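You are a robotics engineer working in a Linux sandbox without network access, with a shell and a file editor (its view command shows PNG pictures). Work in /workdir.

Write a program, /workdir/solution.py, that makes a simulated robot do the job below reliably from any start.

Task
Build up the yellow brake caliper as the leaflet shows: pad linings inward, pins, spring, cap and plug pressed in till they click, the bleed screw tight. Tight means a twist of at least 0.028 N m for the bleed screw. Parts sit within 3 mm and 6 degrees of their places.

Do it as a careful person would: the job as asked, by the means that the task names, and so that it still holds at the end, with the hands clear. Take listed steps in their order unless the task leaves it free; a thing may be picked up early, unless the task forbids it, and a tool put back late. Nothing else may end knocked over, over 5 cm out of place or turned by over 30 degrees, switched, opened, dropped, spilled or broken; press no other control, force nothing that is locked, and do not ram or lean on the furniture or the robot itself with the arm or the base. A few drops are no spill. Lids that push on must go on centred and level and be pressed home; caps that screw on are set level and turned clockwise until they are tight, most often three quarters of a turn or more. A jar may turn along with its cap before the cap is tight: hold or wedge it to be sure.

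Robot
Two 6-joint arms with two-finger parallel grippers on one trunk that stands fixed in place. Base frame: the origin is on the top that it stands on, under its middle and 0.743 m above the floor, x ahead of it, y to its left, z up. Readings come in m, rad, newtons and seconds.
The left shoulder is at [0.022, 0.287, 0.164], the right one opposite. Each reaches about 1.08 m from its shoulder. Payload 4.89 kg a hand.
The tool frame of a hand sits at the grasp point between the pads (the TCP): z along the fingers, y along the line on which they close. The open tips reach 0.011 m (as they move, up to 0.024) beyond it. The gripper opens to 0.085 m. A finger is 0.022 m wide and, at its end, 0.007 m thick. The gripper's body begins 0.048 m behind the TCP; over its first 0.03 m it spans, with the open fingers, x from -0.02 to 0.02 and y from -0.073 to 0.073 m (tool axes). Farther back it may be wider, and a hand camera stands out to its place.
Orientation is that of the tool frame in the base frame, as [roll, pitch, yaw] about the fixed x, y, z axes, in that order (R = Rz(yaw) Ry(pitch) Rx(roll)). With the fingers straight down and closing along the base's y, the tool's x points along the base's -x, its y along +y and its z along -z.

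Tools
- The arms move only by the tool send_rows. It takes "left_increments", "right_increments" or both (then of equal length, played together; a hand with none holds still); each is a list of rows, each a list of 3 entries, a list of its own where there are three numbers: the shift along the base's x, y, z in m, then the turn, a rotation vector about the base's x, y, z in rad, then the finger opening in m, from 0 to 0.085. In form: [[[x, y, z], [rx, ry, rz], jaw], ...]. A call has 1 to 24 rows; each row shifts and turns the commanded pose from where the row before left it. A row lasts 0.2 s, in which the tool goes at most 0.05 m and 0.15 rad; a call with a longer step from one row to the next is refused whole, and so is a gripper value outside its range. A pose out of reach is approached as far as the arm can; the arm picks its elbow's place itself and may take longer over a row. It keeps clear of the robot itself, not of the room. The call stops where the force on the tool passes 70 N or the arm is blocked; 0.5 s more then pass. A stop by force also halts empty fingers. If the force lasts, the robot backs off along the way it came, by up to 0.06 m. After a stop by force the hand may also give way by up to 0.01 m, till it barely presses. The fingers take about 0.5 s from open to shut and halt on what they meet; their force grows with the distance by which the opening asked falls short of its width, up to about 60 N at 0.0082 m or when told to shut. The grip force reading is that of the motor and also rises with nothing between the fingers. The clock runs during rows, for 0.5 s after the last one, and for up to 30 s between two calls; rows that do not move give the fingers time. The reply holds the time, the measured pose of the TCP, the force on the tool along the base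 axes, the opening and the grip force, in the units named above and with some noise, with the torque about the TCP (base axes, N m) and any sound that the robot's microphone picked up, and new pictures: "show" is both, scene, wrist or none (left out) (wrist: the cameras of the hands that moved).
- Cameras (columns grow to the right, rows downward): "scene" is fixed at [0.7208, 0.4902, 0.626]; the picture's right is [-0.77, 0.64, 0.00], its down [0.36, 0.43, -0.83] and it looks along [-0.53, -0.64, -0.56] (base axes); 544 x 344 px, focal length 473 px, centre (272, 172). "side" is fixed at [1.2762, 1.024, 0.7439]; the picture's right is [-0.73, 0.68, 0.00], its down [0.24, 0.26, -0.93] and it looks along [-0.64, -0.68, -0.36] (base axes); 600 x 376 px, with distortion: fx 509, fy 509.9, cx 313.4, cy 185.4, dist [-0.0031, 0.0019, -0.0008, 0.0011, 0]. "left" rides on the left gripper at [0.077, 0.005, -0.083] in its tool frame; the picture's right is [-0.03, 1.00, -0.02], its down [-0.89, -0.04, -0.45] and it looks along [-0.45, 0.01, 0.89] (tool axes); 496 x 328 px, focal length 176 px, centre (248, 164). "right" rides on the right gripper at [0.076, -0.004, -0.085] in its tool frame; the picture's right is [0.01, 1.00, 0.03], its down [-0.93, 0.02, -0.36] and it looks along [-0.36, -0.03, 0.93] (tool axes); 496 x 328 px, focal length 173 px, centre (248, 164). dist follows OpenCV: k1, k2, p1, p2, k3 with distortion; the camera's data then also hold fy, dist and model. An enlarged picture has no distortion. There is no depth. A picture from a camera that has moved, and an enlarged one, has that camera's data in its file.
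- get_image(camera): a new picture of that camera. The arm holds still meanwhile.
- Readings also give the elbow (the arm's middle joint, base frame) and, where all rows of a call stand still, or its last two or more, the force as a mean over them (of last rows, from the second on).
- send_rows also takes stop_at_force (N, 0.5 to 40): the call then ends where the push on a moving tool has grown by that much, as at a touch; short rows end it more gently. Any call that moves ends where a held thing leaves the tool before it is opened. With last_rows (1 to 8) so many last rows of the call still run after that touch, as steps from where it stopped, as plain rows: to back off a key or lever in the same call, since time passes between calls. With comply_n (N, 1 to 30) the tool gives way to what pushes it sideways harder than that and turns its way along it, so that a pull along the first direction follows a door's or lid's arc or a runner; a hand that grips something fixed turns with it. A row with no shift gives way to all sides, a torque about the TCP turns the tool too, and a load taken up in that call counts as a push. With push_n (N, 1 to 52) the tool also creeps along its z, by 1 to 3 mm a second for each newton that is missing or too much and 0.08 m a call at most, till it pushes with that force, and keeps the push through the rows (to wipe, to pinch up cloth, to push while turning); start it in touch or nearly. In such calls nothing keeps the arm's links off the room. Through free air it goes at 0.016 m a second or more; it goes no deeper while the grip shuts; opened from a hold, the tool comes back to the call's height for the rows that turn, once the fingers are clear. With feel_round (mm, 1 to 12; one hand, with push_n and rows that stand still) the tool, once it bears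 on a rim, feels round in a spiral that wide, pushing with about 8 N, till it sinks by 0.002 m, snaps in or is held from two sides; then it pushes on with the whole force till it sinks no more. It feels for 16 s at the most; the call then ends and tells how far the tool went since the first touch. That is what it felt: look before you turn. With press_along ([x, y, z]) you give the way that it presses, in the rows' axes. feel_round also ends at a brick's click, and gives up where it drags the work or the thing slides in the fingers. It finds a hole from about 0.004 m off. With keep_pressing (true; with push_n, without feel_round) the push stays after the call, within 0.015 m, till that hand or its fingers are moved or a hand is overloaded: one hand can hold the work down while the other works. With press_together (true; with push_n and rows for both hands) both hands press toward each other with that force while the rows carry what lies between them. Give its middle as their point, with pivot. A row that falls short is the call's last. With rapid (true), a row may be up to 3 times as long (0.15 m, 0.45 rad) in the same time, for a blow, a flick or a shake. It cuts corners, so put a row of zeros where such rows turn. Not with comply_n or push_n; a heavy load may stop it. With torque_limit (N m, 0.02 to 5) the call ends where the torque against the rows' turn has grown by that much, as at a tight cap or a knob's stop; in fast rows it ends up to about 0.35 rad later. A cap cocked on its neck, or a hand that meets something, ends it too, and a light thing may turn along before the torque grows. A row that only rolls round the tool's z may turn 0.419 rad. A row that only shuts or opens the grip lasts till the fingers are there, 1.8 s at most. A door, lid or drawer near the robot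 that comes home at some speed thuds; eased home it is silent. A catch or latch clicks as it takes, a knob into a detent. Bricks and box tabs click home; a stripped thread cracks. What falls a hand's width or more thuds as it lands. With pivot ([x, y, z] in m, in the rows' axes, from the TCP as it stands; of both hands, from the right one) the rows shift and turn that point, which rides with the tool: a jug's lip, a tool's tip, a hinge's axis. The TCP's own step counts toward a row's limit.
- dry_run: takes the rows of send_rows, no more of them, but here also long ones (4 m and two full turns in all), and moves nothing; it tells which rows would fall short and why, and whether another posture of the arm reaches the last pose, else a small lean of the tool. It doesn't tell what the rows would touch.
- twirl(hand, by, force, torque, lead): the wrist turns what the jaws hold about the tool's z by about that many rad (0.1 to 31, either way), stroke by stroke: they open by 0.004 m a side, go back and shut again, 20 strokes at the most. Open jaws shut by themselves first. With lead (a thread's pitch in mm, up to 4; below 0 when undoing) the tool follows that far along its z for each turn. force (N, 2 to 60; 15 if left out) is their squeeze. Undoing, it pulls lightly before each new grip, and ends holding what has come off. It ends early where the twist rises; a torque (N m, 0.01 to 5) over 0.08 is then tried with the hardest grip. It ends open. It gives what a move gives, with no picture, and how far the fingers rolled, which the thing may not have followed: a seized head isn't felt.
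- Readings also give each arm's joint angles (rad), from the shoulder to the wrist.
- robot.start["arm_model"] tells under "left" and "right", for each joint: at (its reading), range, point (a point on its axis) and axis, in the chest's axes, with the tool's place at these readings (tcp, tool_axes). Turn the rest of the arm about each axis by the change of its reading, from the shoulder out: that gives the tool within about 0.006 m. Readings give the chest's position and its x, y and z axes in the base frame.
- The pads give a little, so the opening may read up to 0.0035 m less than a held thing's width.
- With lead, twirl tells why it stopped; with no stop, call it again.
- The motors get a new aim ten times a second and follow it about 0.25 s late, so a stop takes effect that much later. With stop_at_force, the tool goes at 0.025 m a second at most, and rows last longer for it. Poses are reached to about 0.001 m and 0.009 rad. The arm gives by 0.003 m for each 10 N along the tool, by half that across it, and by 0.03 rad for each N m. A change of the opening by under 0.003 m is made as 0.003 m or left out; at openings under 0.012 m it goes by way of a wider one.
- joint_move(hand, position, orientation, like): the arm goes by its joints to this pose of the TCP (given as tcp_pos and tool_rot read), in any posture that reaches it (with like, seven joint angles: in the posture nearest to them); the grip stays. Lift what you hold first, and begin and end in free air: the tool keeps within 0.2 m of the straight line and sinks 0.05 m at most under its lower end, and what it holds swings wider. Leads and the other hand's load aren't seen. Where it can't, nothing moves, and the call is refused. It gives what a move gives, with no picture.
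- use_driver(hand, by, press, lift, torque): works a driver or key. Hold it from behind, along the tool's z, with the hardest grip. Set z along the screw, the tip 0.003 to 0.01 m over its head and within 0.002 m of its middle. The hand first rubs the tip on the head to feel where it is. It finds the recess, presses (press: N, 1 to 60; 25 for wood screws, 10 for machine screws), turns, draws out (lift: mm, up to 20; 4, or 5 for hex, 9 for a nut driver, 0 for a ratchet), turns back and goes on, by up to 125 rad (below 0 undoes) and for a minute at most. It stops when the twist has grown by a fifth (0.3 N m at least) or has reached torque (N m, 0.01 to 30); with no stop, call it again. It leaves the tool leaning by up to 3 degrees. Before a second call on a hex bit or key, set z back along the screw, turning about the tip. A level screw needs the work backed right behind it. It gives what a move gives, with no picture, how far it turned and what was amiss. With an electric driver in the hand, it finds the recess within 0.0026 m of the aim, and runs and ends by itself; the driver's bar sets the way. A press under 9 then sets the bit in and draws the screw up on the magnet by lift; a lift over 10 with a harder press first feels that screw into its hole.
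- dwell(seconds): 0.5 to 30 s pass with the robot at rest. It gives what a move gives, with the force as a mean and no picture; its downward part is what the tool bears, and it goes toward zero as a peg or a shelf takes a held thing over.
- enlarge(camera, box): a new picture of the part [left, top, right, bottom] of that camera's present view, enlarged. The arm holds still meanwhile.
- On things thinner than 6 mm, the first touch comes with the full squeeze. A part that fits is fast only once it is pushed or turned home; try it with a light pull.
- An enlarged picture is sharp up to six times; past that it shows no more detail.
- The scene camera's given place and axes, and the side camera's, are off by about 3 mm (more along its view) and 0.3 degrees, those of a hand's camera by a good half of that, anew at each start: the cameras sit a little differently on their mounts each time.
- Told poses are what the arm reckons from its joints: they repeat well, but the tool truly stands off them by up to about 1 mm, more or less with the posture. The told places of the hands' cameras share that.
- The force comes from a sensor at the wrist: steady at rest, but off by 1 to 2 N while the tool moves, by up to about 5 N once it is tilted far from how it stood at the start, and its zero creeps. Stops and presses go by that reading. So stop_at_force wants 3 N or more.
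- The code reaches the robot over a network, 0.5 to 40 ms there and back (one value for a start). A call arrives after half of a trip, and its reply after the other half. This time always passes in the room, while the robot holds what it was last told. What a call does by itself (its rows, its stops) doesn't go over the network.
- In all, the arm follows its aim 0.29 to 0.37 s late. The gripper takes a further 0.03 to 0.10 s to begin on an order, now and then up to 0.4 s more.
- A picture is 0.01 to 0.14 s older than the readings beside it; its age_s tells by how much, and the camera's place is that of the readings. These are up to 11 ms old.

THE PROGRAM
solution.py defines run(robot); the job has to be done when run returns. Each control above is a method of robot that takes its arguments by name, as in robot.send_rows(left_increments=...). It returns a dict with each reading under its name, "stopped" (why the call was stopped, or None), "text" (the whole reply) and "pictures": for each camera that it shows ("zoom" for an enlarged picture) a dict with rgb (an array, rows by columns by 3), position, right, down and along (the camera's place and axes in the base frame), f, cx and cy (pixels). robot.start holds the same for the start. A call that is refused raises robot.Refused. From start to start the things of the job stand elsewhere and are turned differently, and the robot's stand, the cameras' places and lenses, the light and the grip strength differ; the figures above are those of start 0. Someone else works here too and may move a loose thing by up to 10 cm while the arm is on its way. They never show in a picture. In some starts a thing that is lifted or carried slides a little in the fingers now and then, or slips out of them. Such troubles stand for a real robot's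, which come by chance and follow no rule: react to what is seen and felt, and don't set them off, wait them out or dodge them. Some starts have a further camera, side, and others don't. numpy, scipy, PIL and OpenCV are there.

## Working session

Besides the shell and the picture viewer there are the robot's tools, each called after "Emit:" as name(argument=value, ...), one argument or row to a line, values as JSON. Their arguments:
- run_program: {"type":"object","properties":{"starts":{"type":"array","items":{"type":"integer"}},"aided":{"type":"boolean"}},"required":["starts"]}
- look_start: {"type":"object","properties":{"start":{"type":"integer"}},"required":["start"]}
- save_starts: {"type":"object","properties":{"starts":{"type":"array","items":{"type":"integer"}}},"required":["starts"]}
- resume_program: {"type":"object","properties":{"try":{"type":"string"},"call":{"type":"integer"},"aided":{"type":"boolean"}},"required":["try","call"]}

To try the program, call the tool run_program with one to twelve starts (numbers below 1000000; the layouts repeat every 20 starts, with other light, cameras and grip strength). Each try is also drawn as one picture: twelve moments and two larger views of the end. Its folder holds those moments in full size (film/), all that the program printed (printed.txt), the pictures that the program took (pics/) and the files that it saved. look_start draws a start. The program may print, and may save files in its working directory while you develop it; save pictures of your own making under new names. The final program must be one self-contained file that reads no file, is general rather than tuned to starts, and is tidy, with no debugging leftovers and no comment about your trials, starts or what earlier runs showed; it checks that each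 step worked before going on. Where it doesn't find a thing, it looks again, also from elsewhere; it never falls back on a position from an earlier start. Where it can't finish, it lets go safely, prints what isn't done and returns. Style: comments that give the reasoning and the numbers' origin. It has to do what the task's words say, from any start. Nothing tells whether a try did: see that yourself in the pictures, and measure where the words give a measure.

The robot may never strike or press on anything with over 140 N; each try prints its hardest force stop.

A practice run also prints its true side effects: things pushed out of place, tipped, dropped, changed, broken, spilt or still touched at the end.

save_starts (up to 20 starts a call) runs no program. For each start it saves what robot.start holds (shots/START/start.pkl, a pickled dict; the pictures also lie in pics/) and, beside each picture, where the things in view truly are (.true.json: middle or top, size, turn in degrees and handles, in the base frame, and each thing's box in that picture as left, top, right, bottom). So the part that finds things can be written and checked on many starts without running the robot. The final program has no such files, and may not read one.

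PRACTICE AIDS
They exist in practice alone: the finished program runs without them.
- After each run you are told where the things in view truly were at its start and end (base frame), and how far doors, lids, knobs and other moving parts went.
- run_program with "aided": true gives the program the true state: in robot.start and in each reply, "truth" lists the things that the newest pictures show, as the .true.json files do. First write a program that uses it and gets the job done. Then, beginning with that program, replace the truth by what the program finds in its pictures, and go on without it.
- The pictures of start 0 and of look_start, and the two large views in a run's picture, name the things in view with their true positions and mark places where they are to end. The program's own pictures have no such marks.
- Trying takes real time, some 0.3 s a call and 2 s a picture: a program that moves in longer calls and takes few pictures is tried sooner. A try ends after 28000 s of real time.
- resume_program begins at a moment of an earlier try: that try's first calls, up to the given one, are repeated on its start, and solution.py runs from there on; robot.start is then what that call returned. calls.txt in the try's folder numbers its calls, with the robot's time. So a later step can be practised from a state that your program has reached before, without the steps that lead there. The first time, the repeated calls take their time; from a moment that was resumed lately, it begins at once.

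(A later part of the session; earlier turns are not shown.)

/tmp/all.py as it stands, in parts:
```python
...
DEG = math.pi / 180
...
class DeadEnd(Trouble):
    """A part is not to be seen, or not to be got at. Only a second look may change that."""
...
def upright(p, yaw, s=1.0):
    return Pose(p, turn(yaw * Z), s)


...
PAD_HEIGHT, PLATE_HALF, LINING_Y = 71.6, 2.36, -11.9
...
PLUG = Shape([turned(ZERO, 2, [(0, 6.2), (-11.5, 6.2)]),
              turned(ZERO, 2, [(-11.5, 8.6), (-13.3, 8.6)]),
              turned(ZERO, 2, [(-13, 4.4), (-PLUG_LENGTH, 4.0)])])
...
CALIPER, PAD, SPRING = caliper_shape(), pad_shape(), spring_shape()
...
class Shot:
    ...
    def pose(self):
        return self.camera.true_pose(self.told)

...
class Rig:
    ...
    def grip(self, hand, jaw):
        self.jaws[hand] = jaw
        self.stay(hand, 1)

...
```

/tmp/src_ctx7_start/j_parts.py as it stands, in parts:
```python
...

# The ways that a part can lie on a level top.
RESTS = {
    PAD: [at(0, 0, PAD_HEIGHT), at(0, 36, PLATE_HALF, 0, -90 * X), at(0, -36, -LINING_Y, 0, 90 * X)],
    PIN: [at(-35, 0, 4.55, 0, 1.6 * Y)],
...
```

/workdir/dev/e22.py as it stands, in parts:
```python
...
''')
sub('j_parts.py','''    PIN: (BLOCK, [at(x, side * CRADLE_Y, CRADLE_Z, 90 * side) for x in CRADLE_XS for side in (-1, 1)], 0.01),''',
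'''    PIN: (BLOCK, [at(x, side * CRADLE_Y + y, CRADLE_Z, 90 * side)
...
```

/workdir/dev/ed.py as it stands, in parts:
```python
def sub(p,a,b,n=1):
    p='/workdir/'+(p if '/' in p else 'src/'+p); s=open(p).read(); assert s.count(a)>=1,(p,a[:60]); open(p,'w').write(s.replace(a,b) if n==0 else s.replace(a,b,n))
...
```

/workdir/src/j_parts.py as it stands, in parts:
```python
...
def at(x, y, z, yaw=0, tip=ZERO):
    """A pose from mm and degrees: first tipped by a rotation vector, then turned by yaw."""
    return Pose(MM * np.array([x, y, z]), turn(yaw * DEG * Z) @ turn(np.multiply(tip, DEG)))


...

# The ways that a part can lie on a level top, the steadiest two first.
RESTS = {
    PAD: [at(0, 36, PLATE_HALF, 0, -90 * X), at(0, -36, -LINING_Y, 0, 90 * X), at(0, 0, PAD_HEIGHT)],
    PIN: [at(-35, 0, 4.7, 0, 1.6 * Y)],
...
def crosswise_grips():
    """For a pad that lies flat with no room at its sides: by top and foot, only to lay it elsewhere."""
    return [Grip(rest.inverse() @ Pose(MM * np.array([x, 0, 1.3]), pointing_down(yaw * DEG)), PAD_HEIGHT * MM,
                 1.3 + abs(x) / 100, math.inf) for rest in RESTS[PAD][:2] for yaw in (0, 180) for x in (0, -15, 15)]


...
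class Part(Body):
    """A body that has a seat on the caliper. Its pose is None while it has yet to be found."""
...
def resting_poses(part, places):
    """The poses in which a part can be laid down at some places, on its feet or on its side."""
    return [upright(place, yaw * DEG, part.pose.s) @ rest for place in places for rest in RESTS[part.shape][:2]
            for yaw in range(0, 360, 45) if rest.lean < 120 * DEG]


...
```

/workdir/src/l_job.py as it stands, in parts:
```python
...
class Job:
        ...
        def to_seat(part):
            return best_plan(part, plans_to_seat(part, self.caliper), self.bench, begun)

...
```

```bash
cd /workdir && cat src/l_job.py
```

```text
# ---------------------------------------------------------------------------------------------
# The job
# ---------------------------------------------------------------------------------------------

# Forces in N: a touch; more than a pin's sliding takes (4 to 11); more than any catch takes (49).
TOUCH, SNAG, FIRMEST = 7.0, 13.0, 55.0
PITCH, TWIST = 1.0 * MM, 0.085  # the screw's thread, and three times the N m that count as tight
ATTEMPTS, DEAD_ENDS = 12, 3  # for one part; a pin that is fed in hand over hand takes several grips


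class Job:
    def __init__(self, robot):
        # In the leaflet's order. The linings face the disc, the pins enter at the washers, and the
        # caliper's plate names its +x boss BLEED and the other one INLET.
        self.parts = [
            Part("back pad", PAD_KIND, at(0, 23.3, 103.3)),
            Part("front pad", PAD_KIND, at(0, -23.3, 103.3, 180)),
            Part("first pin", PIN_KIND, at(-PIN_X, WASHER_Y, PIN_Z, 90)),
            Part("second pin", PIN_KIND, at(PIN_X, WASHER_Y, PIN_Z, 90)),
            Part("spring", SPRING_KIND, at(0, 0, 91.8)),
            Part("bleed screw", SCREW_KIND, at(BOSS_X, BOSS_Y, 121.5)),
            Part("inlet plug", PLUG_KIND, at(-BOSS_X, BOSS_Y, 114.5)),
            Part("dust cap", CAP_KIND, at(BOSS_X, BOSS_Y, 124.2))]
        self.rig = Rig(robot)
        self.bench = Bench(self.rig)
        self.survey = Survey(self.bench, self.parts)
        self.caliper = self.survey.caliper
        self.done = []

    def build(self):
        self.survey.look_around()
        for part in self.parts:
            self.install(part)
            self.done.append(part)

    def install(self, part):
        """Takes a part to its seat. Whatever goes wrong, it lets go, looks, and starts from there."""
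        dead_ends = 0
        for _ in range(ATTEMPTS):
            try:
                if not part.pose:
                    self.survey.find(part)
                    if part.shape is CAP and not is_begun(part, part.pose, self.caliper):
                        self.survey.tell_ends(part)
                if self.attempt(part):
                    return
            except MISHAPS as trouble:
                print(f"{part.name}: {trouble}")
                if part.pose and not isinstance(trouble, OutOfReach):
                    part.lose(part.pose.p)
                dead_ends += isinstance(trouble, DeadEnd)
                if dead_ends == DEAD_ENDS:
                    break
        raise Trouble(f"the {part.name} could not be put in")

    def attempt(self, part):
        """One grip on a part, from taking it to letting go. Returns whether it is in."""
        begun, origin = is_begun(part, part.pose, self.caliper), part.pose
        plan = self.choose_plan(part, begun)
        try:
            self.survey.calibrate(plan.hand)
            self.take(part, plan, begun)
            if plan.rest:
                self.lift(plan.hand)
                self.put_away(part, plan, plan.rest)
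                return False
            if begun:
                self.straighten(part, plan)
            if not (self.slide(part, plan) if begun else self.carry_in(part, plan)):
                raise Trouble("it snags on its way in")
            if part.shape is SCREW and not plan.grip.short:
                self.tighten(part, plan)
            elif part.kind.clicks:
                furthest = plan.grip.short + 2 * MM if plan.grip.short else -2.5 * MM
                self.press(part, plan.hand, self.holding(part, plan, furthest))
        except MISHAPS as trouble:
            part.failures.append(plan)
            part.barred += [plan] * isinstance(trouble, OutOfReach)
            self.put_away(part, plan, origin)
            raise
        self.let_go(part, plan)
        return self.is_seated(part, plan)

    def choose_plan(self, part, begun):
        """Straight to the seat if that can be done; else the part is first laid down where it can."""
        def to_seat(part):
            return best_plan(part, plans_to_seat(part, self.caliper), self.bench, begun)

        plan, laid = to_seat(part), Part(part.name, part.kind, part.seat)
        if plan:
            return plan
        for laid.pose in [] if begun else resting_poses(part, self.survey.clearings()):
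            plan = best_plan(part, plans_to_lay_down(part, laid.pose), self.bench, begun)
            if plan and to_seat(laid):
                return plan
        raise DeadEnd("neither hand has room to take it")

    def take(self, part, plan, begun):
        """Grips a part, after a last look at it from just above."""
        rig, hand, grip = self.rig, plan.hand, plan.grip
        self.bench.make_way(hand, plan.tools)
        rig.jaws[hand] = opening(grip)
        self.bench.travel(hand, hovering(tool_at(part.pose, grip)))
        if not begun:
            shots = rig.close_ups([hand], part.pose.out(part.shape.skin), 8 * MM)
            if not shots or not self.survey.confirm(part, shots):
                raise Trouble("it is no longer where it was seen")
        tool = tool_at(part.pose, grip)
        if not rig.reaches(hand, [tool]):
            raise OutOfReach(f"the {hand} hand cannot get down to it this way")
        rig.settle(hand, tool @ Pose(-0.025 * Z), within=1.5 * MM)
        stopped = rig.move(hand, tool, stop_at_force=TOUCH)
        if not stopped:
            rig.settle(hand, tool, within=0.7 * MM)
        if stopped or not self.shut_on(part, plan):
            rig.grip(hand, opening(grip))
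            rig.move(hand, hovering(tool))
            raise Trouble("the fingers met something on their way down" if stopped else "the fingers missed it")
        # The fingers centre it between them.
        held, meant = rig.tool(hand).inverse() @ part.pose, tool.inverse() @ part.pose
        part.pose, part.hand = held.shifted((meant.p - held.p) * Y), hand
        part.fast &= abs(self.to_go(part, plan)) < 3 * MM

    def shut_on(self, part, plan):
        """Shuts the fingers on a part; returns whether they hold it. If it is thick enough for that,
        they meet it lightly first: on the top of a round thing, the full squeeze would wedge them."""
        light, full = plan.grip.width * self.bench.size - 3.5 * MM, max(0, plan.grip.width - part.kind.squeeze)
        for jaw in (light, full) if light > full + 4 * MM else (full,):
            self.rig.grip(plan.hand, jaw)
            if not self.holds(part, plan):
                return False
        return True

    def holds(self, part, plan):
        width, gap = plan.grip.width * self.bench.size, self.rig.gap(plan.hand)
        least = self.rig.jaws[plan.hand] + 0.8 * MM if part.shape is CAP else width - 2.5 * MM
        return least < gap < width + 2 * MM

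    def holding(self, part, plan, back, up=0.0):
        """The tool's pose that has the held part so far before its seat, and so far over its way."""
        tool = on_way(part, plan.seat, self.caliper, back) @ part.pose.inverse()
        return Pose(tool.p + up * Z, tool.R)

    def lift(self, hand):
        """Draws a part straight up out of its holder."""
        stopped = self.rig.shift(hand, 0.035 * Z, pace=0.008)
        if stopped:
            raise Trouble(stopped)

    def carry_in(self, part, plan):
        """Lifts a part, carries it over, sees how it sits in the fingers, lines it up and slides it in."""
        rig, hand, kind = self.rig, plan.hand, part.kind
        self.lift(hand)
        self.bench.travel(hand, self.holding(part, plan, kind.stroke + STAND_OFF, 2 * OVER_SEAT))
        # If it misses, it may stick out further than it seemed to: each try sets out further back.
        for start in kind.stroke + STAND_OFF + MM * np.array([0, 4, 8]):
            rig.move(hand, self.holding(part, plan, start, OVER_SEAT), stop_at_force=TOUCH)
            skin = (rig.tool(hand) @ part.pose).out(part.shape.skin)
            self.see_in_hand(part, plan, self.survey.close_look(hand, np.vstack([skin, skin - OVER_SEAT * Z])))
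            rig.settle(hand, self.holding(part, plan, start, OVER_SEAT), part.pose.out(kind.nose), 2 * MM)
            if rig.move(hand, self.holding(part, plan, start), stop_at_force=TOUCH):
                continue
            rig.settle(hand, self.holding(part, plan, start), part.pose.out(kind.nose))
            if self.slide(part, plan):
                return True
            rig.move(hand, *self.along_way(part, plan, start), pace=0.008)
        return False

    def to_go(self, part, plan):
        """How far the held part is before its seat."""
        return short_of_seat(part, self.rig.tool(plan.hand) @ part.pose, self.caliper)[0]

    def along_way(self, part, plan, back):
        """Tool poses that take the held part on along its way, or back, to so far before its seat."""
        now = self.to_go(part, plan)
        poses = [self.holding(part, plan, step) for step in np.linspace(now, back, 2 + int(abs(now - back) / (5 * MM)))]
        return [pose.shifted(self.rig.tool(plan.hand).p - poses[0].p) for pose in poses[1:]]

    def straighten(self, part, plan):
        """Lines up a part that has tilted in its hole."""
        if self.to_go(part, plan) > 30 * MM:
            self.rig.settle(plan.hand, self.holding(part, plan, self.to_go(part, plan)))

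    def see_in_hand(self, part, plan, shots):
        """Measures a held part. Between flat pads it can only slide, and turn about their normal."""
        if not self.holds(part, plan):
            raise Trouble("it slipped out of the fingers")
        shape, pose, others = part.shape, part.pose, self.bench.others()
        if shape is CAP:
            across = pose.R[1]
            flattening = 1 - (self.rig.gap(plan.hand) + 0.5 * MM) / (plan.grip.width * pose.s)
            shape = Shape([(CAP.corners - flattening * np.outer(CAP.corners @ across, across)) / MM])
        doubts = np.array([3 * MM, 0.3 * MM, 3 * MM, 0.005, 0.05, 0.005, 0])
        best, pads = Body(shape, pose, plan.hand), Pose((finger_reach(plan.grip.width) - 7 * MM) * Z)
        if fit(best, shots, doubts, NEAR, others, hinge=pads) < SURE:
            slid = [Body(shape, pads @ at(x, 0, z, 0, tip * Y) @ pads.inverse() @ pose, plan.hand)
                    for x in (-5, 0, 5) for z in (0, 5) for tip in (-20, -8, 0, 8, 20)]
            rival = max(slid, key=lambda body: fit(body, shots, doubts, NEAR, others, hinge=pads))
            best = rival if rival.match > best.match + 0.05 else best
        if best.match < 0.3:
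            raise Trouble("it does not show in the fingers as it should")
        part.pose = best.pose

    def slide(self, part, plan):
        """Slides a held part in till it bears on its seat, or as far as the grip allows. Where it
        snags, it feels round for the opening; a pin is pushed more firmly too, as one that enters
        aslant binds in its lug. Returns whether it got there."""
        rig, hand, kind, short = self.rig, plan.hand, part.kind, plan.grip.short
        way = self.caliper.pose.R @ kind.way
        rig.tare(hand)
        rig.clicked, snags = False, 0
        while snags < 4:
            before = self.to_go(part, plan)
            stopped = rig.move(hand, *self.along_way(part, plan, short or min(before, 0) - 2 * MM),
                               stop_at_force=SNAG + 4 * snags if part.shape is PIN else TOUCH)
            part.fast |= rig.clicked
            if not self.holds(part, plan):
                raise Trouble("it slipped out of the fingers")
            if part.fast or self.to_go(part, plan) < max(short + 2 * MM, kind.bears):
                return bool(part.shape is not PIN or part.fast or (stopped and not short) or self.is_threaded(hand))
            if before - self.to_go(part, plan) < 1.5 * MM:
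                if self.fingers_meet(plan.hand, way) and is_begun(part, rig.tool(hand) @ part.pose, self.caliper):
                    return True
                snags += 1
                if 1 < snags < 4:
                    rig.stay(hand, 4, push_n=SNAG, feel_round=4, press_along=way.tolist())
                    rig.ease(hand)
                    if short_of_seat(part, rig.tool(hand) @ part.pose, self.caliper)[1] > 7 * MM:
                        break
        return False

    def is_threaded(self, hand):
        """Whether a held pin is in its lug and has not ridden over it: then it resists a step aside."""
        rig = self.rig
        rig.ease(hand)
        tool, before = rig.tool(hand), rig.force(hand)
        aside = tool.R[:, 1] * np.sign(tool.R[:, 1] @ tool.p)  # away from the mast
        rig.shift(hand, 5 * MM * aside)
        resists = (before - rig.force(hand)) @ aside > 4
        rig.shift(hand, -5 * MM * aside)
        return resists

    def fingers_meet(self, hand, way):
        """Whether it is the fingers that bear on the caliper, as they do when a part has slid in them."""
        tips = gripper_shape(round(self.rig.gap(hand), 3)).patch.skin
        return CALIPER.clearance(self.caliper.pose.into(self.rig.tool(hand).out(tips) + 2 * MM * way)) < 0.3 * MM

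    def press(self, part, hand, furthest):
        """Presses harder and harder till the part clicks, or the tool has got as far as it may. The
        arm bends aside under load, so it gives way sideways to keep the push straight. Returns whether
        it came to the firmest push."""
        rig, way = self.rig, self.caliper.pose.R @ part.kind.way
        for step in range(40):
            load, to_go = rig.load(hand), (furthest.p - rig.tool(hand).p) @ way
            if part.fast or -load @ way > FIRMEST or to_go < 0:
                break
            if step == 0 and to_go > 10 * MM:
                rig.shift(hand, (to_go - 2 * MM) * way, stop_at_force=35)
            else:
                rig.shift(hand, 2.5 * MM * way + GIVE / 3 * (load - (load @ way) * way))
            part.fast |= rig.clicked
        firm = -rig.load(hand) @ way > FIRMEST
        rig.ease(hand)
        return firm

    def thumb_home(self, part, plan):
        """Presses a part home from behind with the shut fingers, which cannot slide on it. Returns
        whether it came to the firmest push."""
        rig, hand, way = self.rig, plan.hand, self.caliper.pose.R @ part.kind.way
        seat = self.caliper.pose @ plan.seat
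        tool, corners = tool_at(seat, plan.grip), gripper_shape(0).corners
        tips = tool.out(corners[corners[:, 2] > finger_reach(0) - 12 * MM])
        seated = tool.shifted(way * ((seat.out(part.shape.corners) @ way).min() - (tips @ way).max()))
        behind = seated.shifted(-way * (short_of_seat(part, part.pose, self.caliper)[0] + 4 * MM))
        room = self.bench.room(hand, but=part)
        if min(room.around(Posture(hand, pose), 0, ROOM_AT_WORK) for pose in (behind, hovering(behind))) < 0:
            return False
        rig.jaws[hand], firm = 0, False
        rig.move(hand, hovering(behind))
        if not rig.move(hand, behind, stop_at_force=TOUCH):
            rig.settle(hand, behind, within=MM)
            rig.tare(hand)
            firm = self.press(part, hand, seated.shifted(3 * MM * way))
            rig.shift(hand, -4 * MM * way)
        rig.move(hand, hovering(rig.tool(hand)), pace=0.015)
        rig.grip(hand, opening(plan.grip))
        return firm

    def tighten(self, screw, plan):
        """Runs the screw in stroke by stroke, and tightens it till the wrist reads the twist."""
        rig, hand, shut = self.rig, plan.hand, self.rig.jaws[plan.hand]
        rig.ease(hand)
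        start = rig.tool(hand)
        back = self.to_go(screw, plan)
        axis = (start @ screw.pose).out(-0.02 * Z) - start.p
        # It seats after 6 to 8 turns; the last of them is made slowly, as the arm stops late.
        for _ in range(round(10 * math.tau / STROKE)):
            pace = 0.14 if back > 1.2 * MM else 0.07
            if rig.roll(hand, STROKE, pace, PITCH, pivot=axis.tolist(), torque_limit=TWIST):
                break
            back -= PITCH * STROKE / math.tau
            rig.grip(hand, opening(plan.grip))
            rig.roll(hand, -STROKE, 0.418)
            pose = on_way(screw, plan.seat, self.caliper, max(back, 0))
            screw.pose, axis = tool_at(pose, plan.grip).inverse() @ pose, ZERO
            rig.settle(hand, tool_at(pose, plan.grip), within=MM)
            rig.grip(hand, shut)
            if not self.holds(screw, plan):
                raise Trouble("the fingers lost its hexagon")
        else:
            raise Trouble("its thread has not taken")
        for _ in range(12):
            before = rig.tool(hand)
            if rig.roll(hand, 0.2, 0.02, torque_limit=TWIST) and norm(turn_between(before.R, rig.tool(hand).R)) < 0.03:
                break
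        # A stop lets the twist fall off again, so it is built up by tiny steps and read at rest.
        for _ in range(10):
            rig.roll(hand, 0.005, 0.005)
            screw.fast = rig.twist(hand) > TWIST
            if screw.fast:
                break

    def let_go(self, part, plan):
        rig, hand = self.rig, plan.hand
        rig.ease(hand)
        part.pose, part.hand = rig.tool(hand) @ part.pose, None
        rig.grip(hand, opening(plan.grip))
        rig.move(hand, hovering(rig.tool(hand)), pace=0.015)

    def put_away(self, part, plan, pose):
        """Frees the hand: a part that it holds stays in its hole, or is set down at a pose; with no
        way there, on what is below."""
        rig, hand = self.rig, plan.hand
        if not part.hand:
            return
        if self.holds(part, plan) and not is_begun(part, rig.tool(hand) @ part.pose, self.caliper):
            tool = pose @ part.pose.inverse()
            with contextlib.suppress(Trouble):
                self.bench.travel(hand, Pose(tool.p + 0.035 * Z, tool.R))
                rig.settle(hand, Pose(tool.p + 0.02 * Z, tool.R))
            rig.tare(hand)
            rig.shift(hand, (tool.p - rig.tool(hand).p - 2 * MM) * Z, stop_at_force=TOUCH)
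        self.let_go(part, plan)
        part.lose(part.pose.out(part.shape.middle))

    def measure(self, part, hand):
        """Measures where a part has ended up in the caliper; returns how far from its seat."""
        part.fast |= part.kind.clicks and self.rig.clicked  # a catch may take only as the fingers open
        shots = self.survey.close_look(hand, part.pose.out(part.shape.skin))
        way = self.caliper.pose.R @ part.kind.way
        best = self.survey.in_hole(part, shots, [part.pose.shifted(-back * MM * way) for back in (0, 4, 8)])
        if best.match < 0.3:
            raise Trouble("it does not show where it was let go")
        part.pose = best.pose
        return norm(self.caliper.pose.into(part.pose.out(part.shape.middle)) - part.seat.out(part.shape.middle))

    def is_seated(self, part, plan):
        """Whether a part is in its place and fast; one that the grip failed to push home is pressed
        again. One that sits right and does not yield to the firmest push has clicked unheard."""
        off, short = self.measure(part, plan.hand), plan.grip.short
        if part.kind.clicks and not part.fast and (short and short + 8 * MM) <= off < part.kind.bears + 7 * MM:
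            firm = self.thumb_home(part, plan)
            off = self.measure(part, plan.hand)
            part.fast |= firm and off < MM
        return off < 2.5 * MM and part.pose.lean < 5 * DEG and (part.fast or part.shape is PAD)

    def stand_clear(self):
        """Takes both hands up and away, the one that was at work first."""
        for hand in sorted(HANDS, key=lambda hand: hand != self.bench.busy):
            with contextlib.suppress(Trouble):
                self.bench.fold(hand)


def run(robot):
    job = Job(robot)
    try:
        job.build()
    except MISHAPS as trouble:
        print(f"Stopped: {trouble}. Not fitted:", ", ".join(part.name for part in job.parts[len(job.done):]))
    job.stand_clear()
```

```bash
cd /workdir && cat dev/t51.py dev/ed.py dev/chk.sh; cat dev/drop.py
```

```text
from lib import *
for s,k in ((68,479),(62,279),(76,99)):
    L=Log(f'048_start{s}'); J,part,b=job_at(L,k)
    for seat in (J.parts[0].seat,J.parts[1].seat):
        out=[]
        for rest in RESTS[PAD]:
            n=0
            for place in J.survey.clearings():
                for yaw in range(0,360,45):
                    laid=Part('x',PAD_KIND,seat); laid.pose=upright(place,yaw*DEG,b.pose.s)@rest
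                    n+=bool(best_plan(laid,plans_to_seat(laid,J.caliper),J.bench,False))
            out.append(n)
        print(s,seat.p[1].round(3),out)
def sub(p,a,b,n=1):
    p='/workdir/'+(p if '/' in p else 'src/'+p); s=open(p).read(); assert s.count(a)>=1,(p,a[:60]); open(p,'w').write(s.replace(a,b) if n==0 else s.replace(a,b,n))
def between(p,a,b,new):
    p='/workdir/'+(p if '/' in p else 'src/'+p); s=open(p).read(); i=s.index(a); j=s.index(b,i) if b else len(s); open(p,'w').write(s[:i]+new+s[j:])
#!/bin/bash
# chk.sh run : last MEASURE per part, number of snaps
for d in /workdir/runs/$1_start*; do python3 - "$d" <<'PY'
import sys,re
d=sys.argv[1]; T=open(d+'/trace.txt').read().splitlines(); M={}
for l in T:
    m=re.search(r'MEASURE (.*?) (fast)? ?\[(.*?)\] (\S+)',l)
    if m: M[m[1].strip()]=('F' if m[2] else '-')+'%.1f'%sum(float(x)**2 for x in m[3].split())**.5
print(d.split('_')[-1],' '.join(M.values()),'snaps',sum('snap' in l or 'click' in l for l in T if 'heard' in l),'twist',[re.search(r' T (\S+)',l)[1] for l in T if 'twist' in l and ' T ' in l][-3:])
PY
done
# ---- development only: drops each part once ----
_DROPPED=set(); _ci=Job.carry_in
_ONLY=('back pad','front pad','first pin','second pin','spring'); _DROP=('back pad','first pin','spring')
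def _carry_in(self,part,plan):
    if part.name in _DROPPED or part.name not in _DROP: return _ci(self,part,plan)
    _DROPPED.add(part.name); rig=self.rig; h=plan.hand
    rng=np.random.default_rng(int(abs(self.caliper.pose.p[0])*50)+len(part.name)+int(rig.robot.start['left_tcp_pos'][0]*1e4))
    self.lift(h); route=self.bench.route(h,self.holding(part,plan,part.kind.stroke+STAND_OFF,2*OVER_SEAT)) or []
    k=int(rng.uniform(0.1,0.75)*len(route)); rig.move(h,*route[:k])
    d=rng.normal(0,1,3); rig.jaws[h]=opening(plan.grip); rig.move(h,Pose(rig.tool(h).p+0.006*d*(1,1,0),turn(0.08*d)@rig.tool(h).R)); rig.stay(h,2); rig.shift(h,0.01*Z); rig.grip(h,0)
    raise Trouble(f'DROP {k}/{len(route)} {rig.tool(h).p.round(3)}')
Job.carry_in=_carry_in
_in=Job.install
def _install(self,part):
    if part.name in _ONLY:
        try: _in(self,part)
        except Trouble as t: print('FAILED',t)
Job.install=_install
ATTEMPTS=7
_af=Survey.as_fallen
def _as_fallen(self,part,*a):
    b=_af(self,part,*a); say('FALLEN',part.name,_pp(b.pose),'m%.2f'%b.match,'fit',len(_FITS)-1); return b
Survey.as_fallen=_as_fallen
```

```bash
cd /workdir/dev && python - <<'E'
from ed import *
sub('j_parts.py','''# The ways that a part can lie on a level top, the steadiest two first.
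RESTS = {
    PAD: [at(0, 36, PLATE_HALF, 0, -90 * X), at(0, -36, -LINING_Y, 0, 90 * X), at(0, 0, PAD_HEIGHT)],''','''# The ways that a part can lie on a level top.
RESTS = {
    PAD: [at(0, 0, PAD_HEIGHT), at(0, 36, PLATE_HALF, 0, -90 * X), at(0, -36, -LINING_Y, 0, 90 * X)],''')
sub('j_parts.py','for rest in RESTS[PAD][:2] for yaw','for rest in RESTS[PAD][1:] for yaw')
E
sed -n 150,215p ../src/k_survey.py; grep -n "def lean" -A4 ../src/a_head.py
```

```text
        return body.match >= LIKELY

    def sites(self, part, shot):
        """Whatever has a part's colour and breadth in a picture from above, the plainest first. A
        long part that has fallen is better told by edges that belong to nothing else."""
        bench, shape = self.bench, part.shape
        scale, is_long = shot.scale(shot.at_height(shot.size / 2, bench.height)), shape.radius > 0.03
        if is_long and part.traces:
            sign, pixels = shape, strays(shot, shape.radius * scale)
        else:
            breadth = math.sqrt(np.sort(np.ptp(shape.patch.corners, axis=0))[:2].prod())
            sign, pixels = shape.patch, blobs(shot, part.kind.colour, breadth * scale)
        for pixel in pixels:
            ray = shot.at_height(pixel, bench.height + np.arange(0.25, 110, 0.5) * MM)
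            free = ray[shot.shows(ray, self.large)]
            if not len(free) or not shot.shows(ray[8:9], [self.leaflet])[0] or not self.is_near(free[0]):
                continue
            stands = spun(upright(free[0], 0, bench.size), range(0, 360, 6 if is_long else 15))
            ways = [[pose.shifted(shot.at_height(pixel, middle[2]) - middle) for stand in stands
                     for pose in [stand @ rest] for middle in [pose.out(sign.middle)]] for rest in RESTS[shape]]
            for promise, _ in sweep(shape, sum(ways, []), [shot], sign.radius, bench.others(part), part.colour)[:1]:
                yield Site(promise, free[:20], sign.radius, BENCH if len(free) == len(ray) else WOOD, ways)

    def spot(self, part, shot):
        """Looks closely at the most promising sites for a part. Returns the best match."""
        others, best, waiting = self.bench.others(part), Body(part.shape, None), []
        sites = self.sites(part, unexplained(shot, others))
        for count in (2, 4, 0) if part.traces and part.shape.radius > 0.03 else (3, 5, 20, 0, 0):
            waiting = sorted([*waiting, *itertools.islice(sites, count)], key=lambda site: site.promise)
            if not waiting or best.match > PLAIN:
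                break
            site = waiting.pop()
            for close in self.rig.close_ups([shot.camera.name], site.points, 2 * part.shape.radius):
                close = unexplained(close, others)
                for poses in site.ways:
                    body = self.best_of(part, poses, site.reach, [close])
                    if body.match > best.match:
                        body.match = plainness(body, close, [site.ground], others) * part.trust(body)
                    best = max(best, body, key=lambda body: body.match)
        return self.as_fallen(part, best.pose, shot.pose.p) if part.traces and best.match > 0.15 else best

    def as_fallen(self, part, pose, eye):
        """A part that has fallen may lie aslant on anything. Looks at it from both sides, and fits
        it freely from round the level pose that it seemed to have from the eye."""
        shape, middle, shots = part.shape, pose.out(part.shape.middle), []
        for side in (-1, 1):
            self.bench.go_over(middle + side * 0.05 * np.cross(pose.R[:, 0], Z))
            shots += self.rig.close_ups([self.bench.busy], pose.out(shape.skin), 0.025)
            self.calibrate(self.bench.busy)
        level, others = Body(shape, pose), self.bench.others(part)
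        if len(shots) < 2:
            return level
        shots = [unexplained(shot, others) for shot in shots]
        axes = upright(middle, pose.yaw)
        tilted = [Body(shape, tipped(pose, axes, tip).shifted(nearer * MM * unit(eye - middle)))
                  for tip in box((-50, -25, 0, 25, 50), (-15, 0, 15), [0]) for nearer in (-3, 5, 13)
                  if shape is not PIN or not tip[0]]
        free = max(tilted, key=lambda body: fit(body, shots, doubt(5 * MM, 5 * MM, 0.2, 0.2), [6 * MM, *NEAR], others))
        fit(level, shots, doubt(3 * MM, 0.7 * MM, 0.003, 0.1), NEAR, others)
        best = level if level.match > free.match - 0.08 else free
        best.match *= self.colour_weight(part, best, shots)
        best.match = max(plainness(best, shot, [BENCH, WOOD], others) for shot in shots) * part.trust(best)
        return best

    def in_hole(self, part, shots, likely=()):
        """The best match for a part that sits in the caliper, at a likely pose or anywhere along its
92:    def lean(self):
93-        """The angle between this frame's z and the vertical."""
94-        return math.acos(np.clip(self.R[2, 2], -1, 1))
95-
96-
```

```bash
cd /workdir/dev && grep -n "PAD: \[at" good046.txt; grep -n "def resting_poses" -A5 good046.txt; python - <<'E'
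from ed import *
sub('j_parts.py','''    """The poses in which a part can be laid down at some places, on its feet or on its side."""
    return [upright(place, yaw * DEG, part.pose.s) @ rest for place in places for rest in RESTS[part.shape][:2]
            for yaw in range(0, 360, 45) if rest.lean < 120 * DEG]
''','''    """The poses in which a part can be laid down at some places: on its side, or on its feet unless
    it is the plug, which would topple off its stem."""
    least = 45 * DEG if part.shape is PLUG else 0
    return [upright(place, yaw * DEG, part.pose.s) @ rest for place in places for rest in RESTS[part.shape]
            for yaw in range(0, 360, 45) if least <= rest.lean < 120 * DEG]
''')
sub('l_job.py','''        """Straight to the seat if that can be done; else the part is first laid down where it can."""
''','''        """Straight to the seat if that can be done; else the part is first laid down where it can,
        or at least brought out into the open."""
''')
sub('l_job.py','''        plan, laid = to_seat(part), Part(part.name, part.kind, part.seat)
        if plan:
            return plan
''','''        plan, laid, way_out = to_seat(part), Part(part.name, part.kind, part.seat), None
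        if plan:
            return plan
''')
sub('l_job.py','''                return plan
        raise DeadEnd("neither hand has room to take it")
''','''                return plan
            if plan and plan.grip.short > part.kind.stroke:
                way_out = way_out or plan
        if way_out:
            return way_out
        raise DeadEnd("neither hand has room to take it")
''')
E
cd .. && ./mk.sh debug.py && python dev/lint.py; awk 'length>120' src/*.py; cat dev/t50.py; grep -n "def clearings" -A22 src/k_survey.py
```

```text
1370:    PAD: [at(0, 0, PAD_HEIGHT), at(0, 36, PLATE_HALF, 0, -90 * X), at(0, -36, -LINING_Y, 0, 90 * X)],
1548:def resting_poses(part, places):
1549-    """The poses in which a part can be laid down at some places, on its feet or on its side."""
1550-    return [upright(place, yaw * DEG, part.pose.s) @ rest for place in places for rest in RESTS[part.shape][:2]
1551-            for yaw in range(0, 360, 45) if rest.lean < 120 * DEG]
1552-
1553-
2381 solution.py
undefined []
unused [] []
from lib import *
import time,re
ims=[]
for s,name in ((62,'back pad'),(68,'back pad'),(75,'back pad'),(76,'back pad'),(74,'first pin'),(68,'spring'),(75,'spring'),(61,'back pad')):
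    L=Log(f'048_start{s}'); R=[]
    for l in open(L.d+'/trace.txt'):
        m=re.search(rf'FALLEN {name}.* m(\S+) fit (\d+)',l)
        if m: R.append((float(m[1]),int(m[2])))
        if f'{name}: neither' in l or f'{name}: it was not' in l: break
    m,k=max(R)
    j=k
    while L.F[j-1]['caller']=='<lambda>': j-=1
    k=max(range(j,k+1),key=lambda i:L.F[i]['match']+0.08*(i==k))
    J,part,b=job_at(L,k); part.pose=b.pose; t=time.time()
    try:
        p=J.choose_plan(part,False); print(s,k,m,p.hand,p.grip.cost,p.grip.short,p.rest and p.rest.p.round(3),round(time.time()-t,1))
    except Trouble as e:
        best=[]
        for g in part.kind.grips:
            tl=tool_at(part.pose,g)
            if tl.lean>110*DEG:
              for h in HANDS:
                r=J.bench.room(h,but=part,alone=True)
                v=(r.around(Posture(h,tl),opening(g),ROOM_AT_WORK),r.around(Posture(h,hovering(tl)),opening(g),ROOM_AT_WORK),r.for_jaws(tl,opening(g),g.width))
                best.append((round(min(v),2),np.round(v,2).tolist(),h,round(g.cost,2)))
        print(s,k,m,name,e,round(time.time()-t,1),[c.round(2).tolist() for c in J.survey.clearings()],sorted(best)[::-1][:3])
    ims+=L.view(k,480,0.1)[:1]
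show(ims,4)
307:    def clearings(self):
308-        """Three free places of the bench near the caliper."""
309-        places = ColourMap(self.wide_shots, self.bench.height).clearings(self.caliper.pose.p, self.large)
310-        return list(itertools.islice(places, 3))
311-
312-    def close_look(self, hand, points, margin=0.025):
313-        """Close-ups near the caliper, from the hand and the fixed cameras. An arm's told pose is off
314-        by up to 1 mm, so the caliper is measured anew by its camera, and the others are tied to that."""
315-        caliper, fixed = self.caliper, [name for name in self.rig.cameras if name not in HANDS]
316-        covers = [thing for thing in self.bench.things if thing.pose and thing is not caliper]
317-        shots = self.rig.close_ups([hand], points, max(margin, 0.025))
318-        if hand in self.calibrated:
319-            fit(caliper, shots, doubt(0.7 * MM, 0.1 * MM, 0, 0.001), FINE, covers)
320-        for shot in self.rig.close_ups(fixed, points, max(margin, 0.025), [self.leaflet]):
321-            gauge = Body(CALIPER, caliper.pose)
322-            if fit(gauge, [shot], doubt(1.5 * MM, 1.5 * MM), NEAR[1:], covers) > LIKELY:
323-                shot.told = shot.told.shifted(caliper.pose.p - gauge.pose.p)
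324-                shots.append(shot)
325-        return shots
326-
327-
```

Emit:
run_program(
  starts=[200,201,202,203,204,205,206,207,208,209,210,211],
)

```text
start 200: the program ran to its end; ended at 592 s after 441 calls; force stops 0; side effects: none; picture: runs/049_start200/film.png
truly, at the start (base frame, m): caliper pad middle [0.265, -0.225, 0.045], turned -86.0 degrees; caliper pad middle [0.201, -0.229, 0.045], turned -86.0 degrees; pad pin middle [0.221, 0.107, 0.028], turned 101.0 degrees; pad pin middle [0.212, 0.152, 0.028], turned 101.0 degrees; pad spring middle [0.107, -0.207, 0.01], turned 99.0 degrees; bleed screw middle [0.157, 0.189, 0.02], turned -94.0 degrees; dust cap middle [0.242, 0.215, 0.023], turned 118.0 degrees; inlet plug middle [0.149, 0.234, 0.018], turned -12.0 degrees
truly, at the end (base frame, m): caliper pad middle [0.146, -0.049, 0.063], turned 93.0 degrees; caliper pad middle [0.183, -0.048, 0.063], turned -88.0 degrees; pad pin middle [0.171, -0.07, 0.09], turned 92.0 degrees; pad pin middle [0.169, -0.026, 0.09], turned 92.0 degrees; pad spring middle [0.164, -0.048, 0.099], turned 92.0 degrees; bleed screw middle [0.12, 0.002, 0.1], turned -97.0 degrees; dust cap middle [0.12, 0.002, 0.112], turned 119.0 degrees; inlet plug middle [0.124, -0.102, 0.097], turned -20.0 degrees
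real 743 s, cpu 87, 106 pictures, 233 MB

start 201: the program ran to its end; ended at 519 s after 404 calls; force stops 0; side effects: none; picture: runs/049_start201/film.png
truly, at the start (base frame, m): caliper pad middle [0.505, -0.252, 0.044], turned 100.0 degrees; caliper pad middle [0.437, -0.264, 0.044], turned 100.0 degrees; pad pin middle [0.455, 0.154, 0.026], turned 91.0 degrees; pad pin middle [0.455, 0.203, 0.026], turned 91.0 degrees; pad spring middle [0.358, -0.312, 0.007], turned 87.0 degrees; bleed screw middle [0.404, 0.251, 0.018], turned 59.0 degrees; dust cap middle [0.471, 0.238, 0.021], turned 76.0 degrees; inlet plug middle [0.403, 0.3, 0.015], turned -172.0 degrees; pad rack middle [0.471, -0.258, 0.008], turned 100.0 degrees; small parts block middle [0.448, 0.227, 0.01], turned 91.0 degrees; leaflet middle [0.209, 0.017, 0.129], turned 96.0 degrees
truly, at the end (base frame, m): caliper pad middle [0.483, -0.054, 0.064], turned 97.0 degrees; caliper pad middle [0.521, -0.049, 0.064], turned -83.0 degrees; pad pin middle [0.51, -0.075, 0.092], turned 97.0 degrees; pad pin middle [0.505, -0.028, 0.092], turned 97.0 degrees; pad spring middle [0.502, -0.052, 0.102], turned 97.0 degrees; bleed screw middle [0.45, -0.003, 0.103], turned 14.0 degrees; dust cap middle [0.45, -0.003, 0.115], turned 69.0 degrees; inlet plug middle [0.463, -0.112, 0.1], turned 166.0 degrees
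real 590 s, cpu 64, 100 pictures, 226 MB

start 202: the program ran to its end; ended at 608 s after 450 calls; force stops 0; side effects: none; picture: runs/049_start202/film.png
truly, at the start (base frame, m): caliper pad middle [0.452, -0.355, 0.044], turned 127.0 degrees; caliper pad middle [0.399, -0.395, 0.044], turned 127.0 degrees; pad pin middle [0.564, 0.041, 0.026], turned 125.0 degrees; pad pin middle [0.537, 0.08, 0.026], turned 125.0 degrees; pad spring middle [0.376, -0.259, 0.008], turned 113.0 degrees; bleed screw middle [0.47, 0.092, 0.019], turned 55.0 degrees; dust cap middle [0.506, 0.131, 0.021], turned 46.0 degrees; inlet plug middle [0.443, 0.131, 0.016], turned 153.0 degrees; small parts block middle [0.519, 0.097, 0.011], turned 125.0 degrees; pad rack middle [0.426, -0.375, 0.009], turned 127.0 degrees; leaflet middle [0.175, -0.053, 0.12], turned 88.0 degrees
truly, at the end (base frame, m): caliper pad middle [0.45, -0.153, 0.063], turned 91.0 degrees; caliper pad middle [0.486, -0.152, 0.063], turned -89.0 degrees; pad pin middle [0.474, -0.13, 0.09], turned 90.0 degrees; pad pin middle [0.475, -0.175, 0.09], turned 90.0 degrees; pad spring middle [0.468, -0.152, 0.1], turned 90.0 degrees; bleed screw middle [0.423, -0.1, 0.101], turned 163.0 degrees; dust cap middle [0.423, -0.1, 0.113], turned 18.0 degrees; inlet plug middle [0.425, -0.207, 0.098], turned 119.0 degrees
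real 780 s, cpu 122, 111 pictures, 229 MB

start 203: the program ran to its end; ended at 648 s after 510 calls; force stops 0; side effects: none; picture: runs/049_start203/film.png
truly, at the start (base frame, m): caliper pad middle [0.066, 0.225, 0.047], turned -52.0 degrees; caliper pad middle [0.12, 0.266, 0.047], turned -52.0 degrees; pad pin middle [0.129, -0.152, 0.029], turned -78.0 degrees; pad pin middle [0.139, -0.2, 0.029], turned -78.0 degrees; pad spring middle [0.265, 0.158, 0.01], turned -86.0 degrees; bleed screw middle [0.198, -0.237, 0.021], turned -24.0 degrees; dust cap middle [0.107, -0.25, 0.024], turned -46.0 degrees; inlet plug middle [0.208, -0.285, 0.018], turned -5.0 degrees; leaflet middle [0.494, 0.128, 0.13], turned -103.0 degrees; pad rack middle [0.093, 0.245, 0.012], turned -52.0 degrees
truly, at the end (base frame, m): caliper pad middle [0.151, 0.053, 0.066], turned -85.0 degrees; caliper pad middle [0.114, 0.049, 0.066], turned 95.0 degrees; pad pin middle [0.125, 0.073, 0.094], turned -85.0 degrees; pad pin middle [0.128, 0.027, 0.094], turned -85.0 degrees; pad spring middle [0.132, 0.051, 0.104], turned -85.0 degrees; bleed screw middle [0.182, 0.0, 0.105], turned -68.0 degrees; dust cap middle [0.182, 0.0, 0.118], turned -26.0 degrees; inlet plug middle [0.172, 0.109, 0.102], turned 19.0 degrees
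real 785 s, cpu 89, 112 pictures, 229 MB

start 204: the program ran to its end; ended at 623 s after 468 calls; force stops 0; side effects: none; picture: runs/049_start204/film.png
truly, at the start (base frame, m): caliper pad middle [0.182, -0.267, 0.045], turned -98.0 degrees; caliper pad middle [0.116, -0.258, 0.045], turned -98.0 degrees; pad pin middle [0.095, 0.166, 0.028], turned 97.0 degrees; pad pin middle [0.089, 0.213, 0.028], turned 97.0 degrees; pad spring middle [0.03, -0.254, 0.009], turned 91.0 degrees; bleed screw middle [0.035, 0.254, 0.02], turned -29.0 degrees; dust cap middle [0.128, 0.26, 0.022], turned 99.0 degrees; inlet plug middle [0.029, 0.301, 0.017], turned -125.0 degrees; pad rack middle [0.149, -0.263, 0.01], turned 82.0 degrees
truly, at the end (base frame, m): caliper pad middle [0.117, -0.043, 0.064], turned 93.0 degrees; caliper pad middle [0.154, -0.041, 0.064], turned -86.0 degrees; pad pin middle [0.142, -0.064, 0.091], turned 93.0 degrees; pad pin middle [0.141, -0.019, 0.091], turned 93.0 degrees; pad spring middle [0.135, -0.042, 0.101], turned 93.0 degrees; bleed screw middle [0.089, 0.009, 0.102], turned -148.0 degrees; dust cap middle [0.089, 0.009, 0.114], turned 88.0 degrees; inlet plug middle [0.095, -0.097, 0.099], turned -162.0 degrees
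real 773 s, cpu 84, 120 pictures, 225 MB

start 205: the program ran to its end; ended at 536 s after 428 calls; force stops 0; side effects: none; picture: runs/049_start205/film.png
truly, at the start (base frame, m): caliper pad middle [0.513, -0.416, 0.045], turned 80.0 degrees; caliper pad middle [0.446, -0.405, 0.045], turned 80.0 degrees; pad pin middle [0.531, 0.084, 0.027], turned 91.0 degrees; pad pin middle [0.529, 0.132, 0.027], turned 91.0 degrees; pad spring middle [0.346, -0.381, 0.009], turned 85.0 degrees; bleed screw middle [0.478, 0.18, 0.019], turned 103.0 degrees; dust cap middle [0.562, 0.166, 0.022], turned -71.0 degrees; inlet plug middle [0.477, 0.228, 0.017], turned -113.0 degrees; pad rack middle [0.479, -0.41, 0.01], turned 80.0 degrees; leaflet middle [0.284, 0.026, 0.12], turned 77.0 degrees; small parts block middle [0.523, 0.156, 0.012], turned 91.0 degrees
truly, at the end (base frame, m): caliper pad middle [0.469, -0.128, 0.065], turned 87.0 degrees; caliper pad middle [0.506, -0.13, 0.065], turned -94.0 degrees; pad pin middle [0.492, -0.153, 0.093], turned 87.0 degrees; pad pin middle [0.496, -0.106, 0.093], turned 86.0 degrees; pad spring middle [0.488, -0.129, 0.102], turned 86.0 degrees; bleed screw middle [0.447, -0.072, 0.104], turned -170.0 degrees; dust cap middle [0.447, -0.072, 0.116], turned -82.0 degrees; inlet plug middle [0.44, -0.181, 0.101], turned -147.0 degrees
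real 642 s, cpu 79, 106 pictures, 227 MB

start 206: the program ran to its end; ended at 722 s after 521 calls; force stops 0; side effects: none; picture: runs/049_start206/film.png
truly, at the start (base frame, m): caliper pad middle [0.054, 0.135, 0.044], turned 90.0 degrees; caliper pad middle [0.123, 0.135, 0.044], turned 90.0 degrees; pad pin middle [0.221, -0.234, 0.025], turned -83.0 degrees; pad pin middle [0.227, -0.283, 0.025], turned -83.0 degrees; pad spring middle [0.194, 0.23, 0.006], turned -93.0 degrees; inlet plug middle [0.29, -0.376, 0.015], turned -92.0 degrees; leaflet middle [0.44, -0.158, 0.129], turned -90.0 degrees; brake cleaner can middle [0.564, 0.404, 0.108], turned -78.0 degrees
truly, at the end (base frame, m): caliper pad middle [0.114, -0.052, 0.064], turned 89.0 degrees; caliper pad middle [0.154, -0.053, 0.064], turned -91.0 degrees; pad pin middle [0.129, -0.028, 0.092], turned -91.0 degrees; pad pin middle [0.127, -0.076, 0.092], turned -91.0 degrees; pad spring middle [0.134, -0.052, 0.102], turned -90.0 degrees; bleed screw middle [0.179, -0.108, 0.103], turned -16.0 degrees; dust cap middle [0.179, -0.108, 0.116], turned -142.0 degrees; inlet plug middle [0.181, 0.003, 0.1], turned -100.0 degrees
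spring: the fingers missed it
real 851 s, cpu 116, 116 pictures, 230 MB

start 207: the program ran to its end; ended at 1540 s after 1415 calls; force stops 0; side effects: bc pin0 on the floor; bc pin0 was dropped, not set down; picture: runs/049_start207/film.png
truly, at the start (base frame, m): caliper pad middle [0.51, -0.216, 0.042], turned 116.0 degrees; caliper pad middle [0.449, -0.246, 0.042], turned 116.0 degrees; pad pin middle [0.307, 0.135, 0.024], turned 126.0 degrees; pad pin middle [0.278, 0.174, 0.024], turned 126.0 degrees; pad spring middle [0.313, -0.215, 0.005], turned 114.0 degrees; bleed screw middle [0.21, 0.183, 0.016], turned -77.0 degrees; dust cap middle [0.265, 0.249, 0.019], turned -33.0 degrees; inlet plug middle [0.181, 0.222, 0.013], turned -127.0 degrees; leaflet middle [0.175, -0.267, 0.121], turned 125.0 degrees; pad rack middle [0.48, -0.231, 0.006], turned 116.0 degrees
truly, at the end (base frame, m): caliper pad middle [0.358, -0.016, 0.061], turned -49.0 degrees; caliper pad middle [0.329, -0.04, 0.061], turned 131.0 degrees; pad pin middle [0.599, 0.092, -0.744], turned -60.0 degrees; pad pin middle [0.278, 0.174, 0.024], turned 126.0 degrees; pad spring middle [0.313, -0.215, 0.005], turned 114.0 degrees; bleed screw middle [0.21, 0.183, 0.016], turned -77.0 degrees; dust cap middle [0.265, 0.249, 0.019], turned -33.0 degrees; inlet plug middle [0.181, 0.222, 0.013], turned -127.0 degrees
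first pin: stopped in row 9 (left hand): the held thing left the tool; the commanded pose is now the measured one
first pin: neither hand has room to take it
first pin: it is no longer where it was seen
first pin: it is no longer where it was seen
first pin: neither hand has room to take it
first pin: it was not found
Stopped: the first pin could not be put in. Not fitted: first pin, second pin, spring, bleed screw, inlet plug, dust cap
real 1743 s, cpu 517, 578 pictures, 251 MB

start 208: the program ran to its end; ended at 615 s after 499 calls; force stops 0; side effects: none; picture: runs/049_start208/film.png
truly, at the start (base frame, m): caliper pad middle [0.505, -0.363, 0.05], turned 139.0 degrees; caliper pad middle [0.46, -0.415, 0.05], turned 139.0 degrees; pad pin middle [0.516, 0.032, 0.032], turned 74.0 degrees; pad pin middle [0.529, 0.08, 0.032], turned 74.0 degrees; pad spring middle [0.301, -0.373, 0.013], turned 84.0 degrees; bleed screw middle [0.494, 0.141, 0.024], turned 89.0 degrees; dust cap middle [0.578, 0.101, 0.026], turned -30.0 degrees; inlet plug middle [0.507, 0.189, 0.021], turned 172.0 degrees; leaflet middle [0.279, -0.018, 0.141], turned 84.0 degrees; pad rack middle [0.483, -0.389, 0.014], turned 139.0 degrees; small parts block middle [0.53, 0.105, 0.016], turned 74.0 degrees
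truly, at the end (base frame, m): caliper pad middle [0.473, -0.153, 0.07], turned 86.0 degrees; caliper pad middle [0.512, -0.156, 0.07], turned -95.0 degrees; pad pin middle [0.497, -0.178, 0.098], turned 85.0 degrees; pad pin middle [0.501, -0.131, 0.098], turned 85.0 degrees; pad spring middle [0.492, -0.154, 0.108], turned 85.0 degrees; bleed screw middle [0.451, -0.095, 0.109], turned 166.0 degrees; dust cap middle [0.451, -0.095, 0.122], turned -35.0 degrees; inlet plug middle [0.442, -0.206, 0.106], turned 133.0 degrees
second pin: stopped in row 8 (right hand): the held thing left the tool; the commanded pose is now the measured one
second pin: it is no longer where it was seen
real 761 s, cpu 109, 136 pictures, 230 MB

start 209: the program ran to its end; ended at 557 s after 426 calls; force stops 0; side effects: none; picture: runs/049_start209/film.png
truly, at the start (base frame, m): caliper pad middle [0.43, -0.36, 0.05], turned -109.0 degrees; caliper pad middle [0.374, -0.32, 0.05], turned -110.0 degrees; pad pin middle [0.418, 0.061, 0.032], turned 73.0 degrees; pad pin middle [0.432, 0.107, 0.032], turned 73.0 degrees; pad spring middle [0.269, -0.348, 0.013], turned 77.0 degrees; bleed screw middle [0.399, 0.168, 0.024], turned -125.0 degrees; dust cap middle [0.466, 0.173, 0.026], turned -142.0 degrees; inlet plug middle [0.414, 0.215, 0.021], turned -49.0 degrees; pad rack middle [0.399, -0.35, 0.014], turned 71.0 degrees; small parts block middle [0.434, 0.132, 0.016], turned 73.0 degrees
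truly, at the end (base frame, m): caliper pad middle [0.467, -0.159, 0.069], turned -92.0 degrees; caliper pad middle [0.429, -0.158, 0.069], turned 88.0 degrees; pad pin middle [0.454, -0.136, 0.097], turned 88.0 degrees; pad pin middle [0.453, -0.182, 0.097], turned 88.0 degrees; pad spring middle [0.448, -0.159, 0.106], turned 88.0 degrees; bleed screw middle [0.405, -0.103, 0.108], turned 25.0 degrees; dust cap middle [0.405, -0.103, 0.12], turned -179.0 degrees; inlet plug middle [0.401, -0.211, 0.105], turned -92.0 degrees
real 683 s, cpu 81, 101 pictures, 231 MB

start 210: the program ran to its end; ended at 597 s after 437 calls; force stops 0; side effects: none; picture: runs/049_start210/film.png
truly, at the start (base frame, m): caliper pad middle [0.147, -0.28, 0.041], turned 44.0 degrees; caliper pad middle [0.101, -0.232, 0.041], turned 44.0 degrees; pad pin middle [0.219, 0.097, 0.024], turned 101.0 degrees; pad pin middle [0.21, 0.143, 0.024], turned 101.0 degrees; pad spring middle [0.006, -0.292, 0.006], turned 113.0 degrees; bleed screw middle [0.154, 0.179, 0.016], turned 146.0 degrees; dust cap middle [0.21, 0.207, 0.019], turned -165.0 degrees; inlet plug middle [0.145, 0.225, 0.014], turned 65.0 degrees
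truly, at the end (base frame, m): caliper pad middle [0.121, -0.049, 0.06], turned 90.0 degrees; caliper pad middle [0.156, -0.049, 0.06], turned -90.0 degrees; pad pin middle [0.144, -0.072, 0.087], turned 90.0 degrees; pad pin middle [0.145, -0.027, 0.087], turned 89.0 degrees; pad spring middle [0.138, -0.049, 0.096], turned 89.0 degrees; bleed screw middle [0.095, 0.003, 0.097], turned -33.0 degrees; dust cap middle [0.095, 0.003, 0.109], turned -165.0 degrees; inlet plug middle [0.095, -0.101, 0.095], turned 53.0 degrees
real 745 s, cpu 91, 99 pictures, 226 MB

start 211: the program ran to its end; ended at 520 s after 404 calls; force stops 0; side effects: none; picture: runs/049_start211/film.png
truly, at the start (base frame, m): caliper pad middle [0.529, -0.451, 0.046], turned 70.0 degrees; caliper pad middle [0.466, -0.428, 0.046], turned 70.0 degrees; pad pin middle [0.588, 0.034, 0.028], turned 95.0 degrees; pad pin middle [0.584, 0.082, 0.028], turned 95.0 degrees; pad spring middle [0.237, -0.337, 0.01], turned 58.0 degrees; bleed screw middle [0.532, 0.125, 0.021], turned -14.0 degrees; dust cap middle [0.584, 0.119, 0.023], turned 30.0 degrees; inlet plug middle [0.528, 0.172, 0.018], turned 32.0 degrees; pad rack middle [0.497, -0.439, 0.011], turned 70.0 degrees; small parts block middle [0.577, 0.105, 0.013], turned 95.0 degrees; leaflet middle [0.293, -0.021, 0.131], turned 82.0 degrees
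truly, at the end (base frame, m): caliper pad middle [0.505, -0.16, 0.065], turned -96.0 degrees; caliper pad middle [0.467, -0.155, 0.065], turned 83.0 degrees; pad pin middle [0.49, -0.18, 0.092], turned 84.0 degrees; pad pin middle [0.495, -0.135, 0.092], turned 83.0 degrees; pad spring middle [0.486, -0.157, 0.102], turned 84.0 degrees; bleed screw middle [0.449, -0.1, 0.103], turned 20.0 degrees; dust cap middle [0.449, -0.1, 0.115], turned -6.0 degrees; inlet plug middle [0.437, -0.205, 0.1], turned -10.0 degrees
real 648 s, cpu 84, 104 pictures, 228 MB
```

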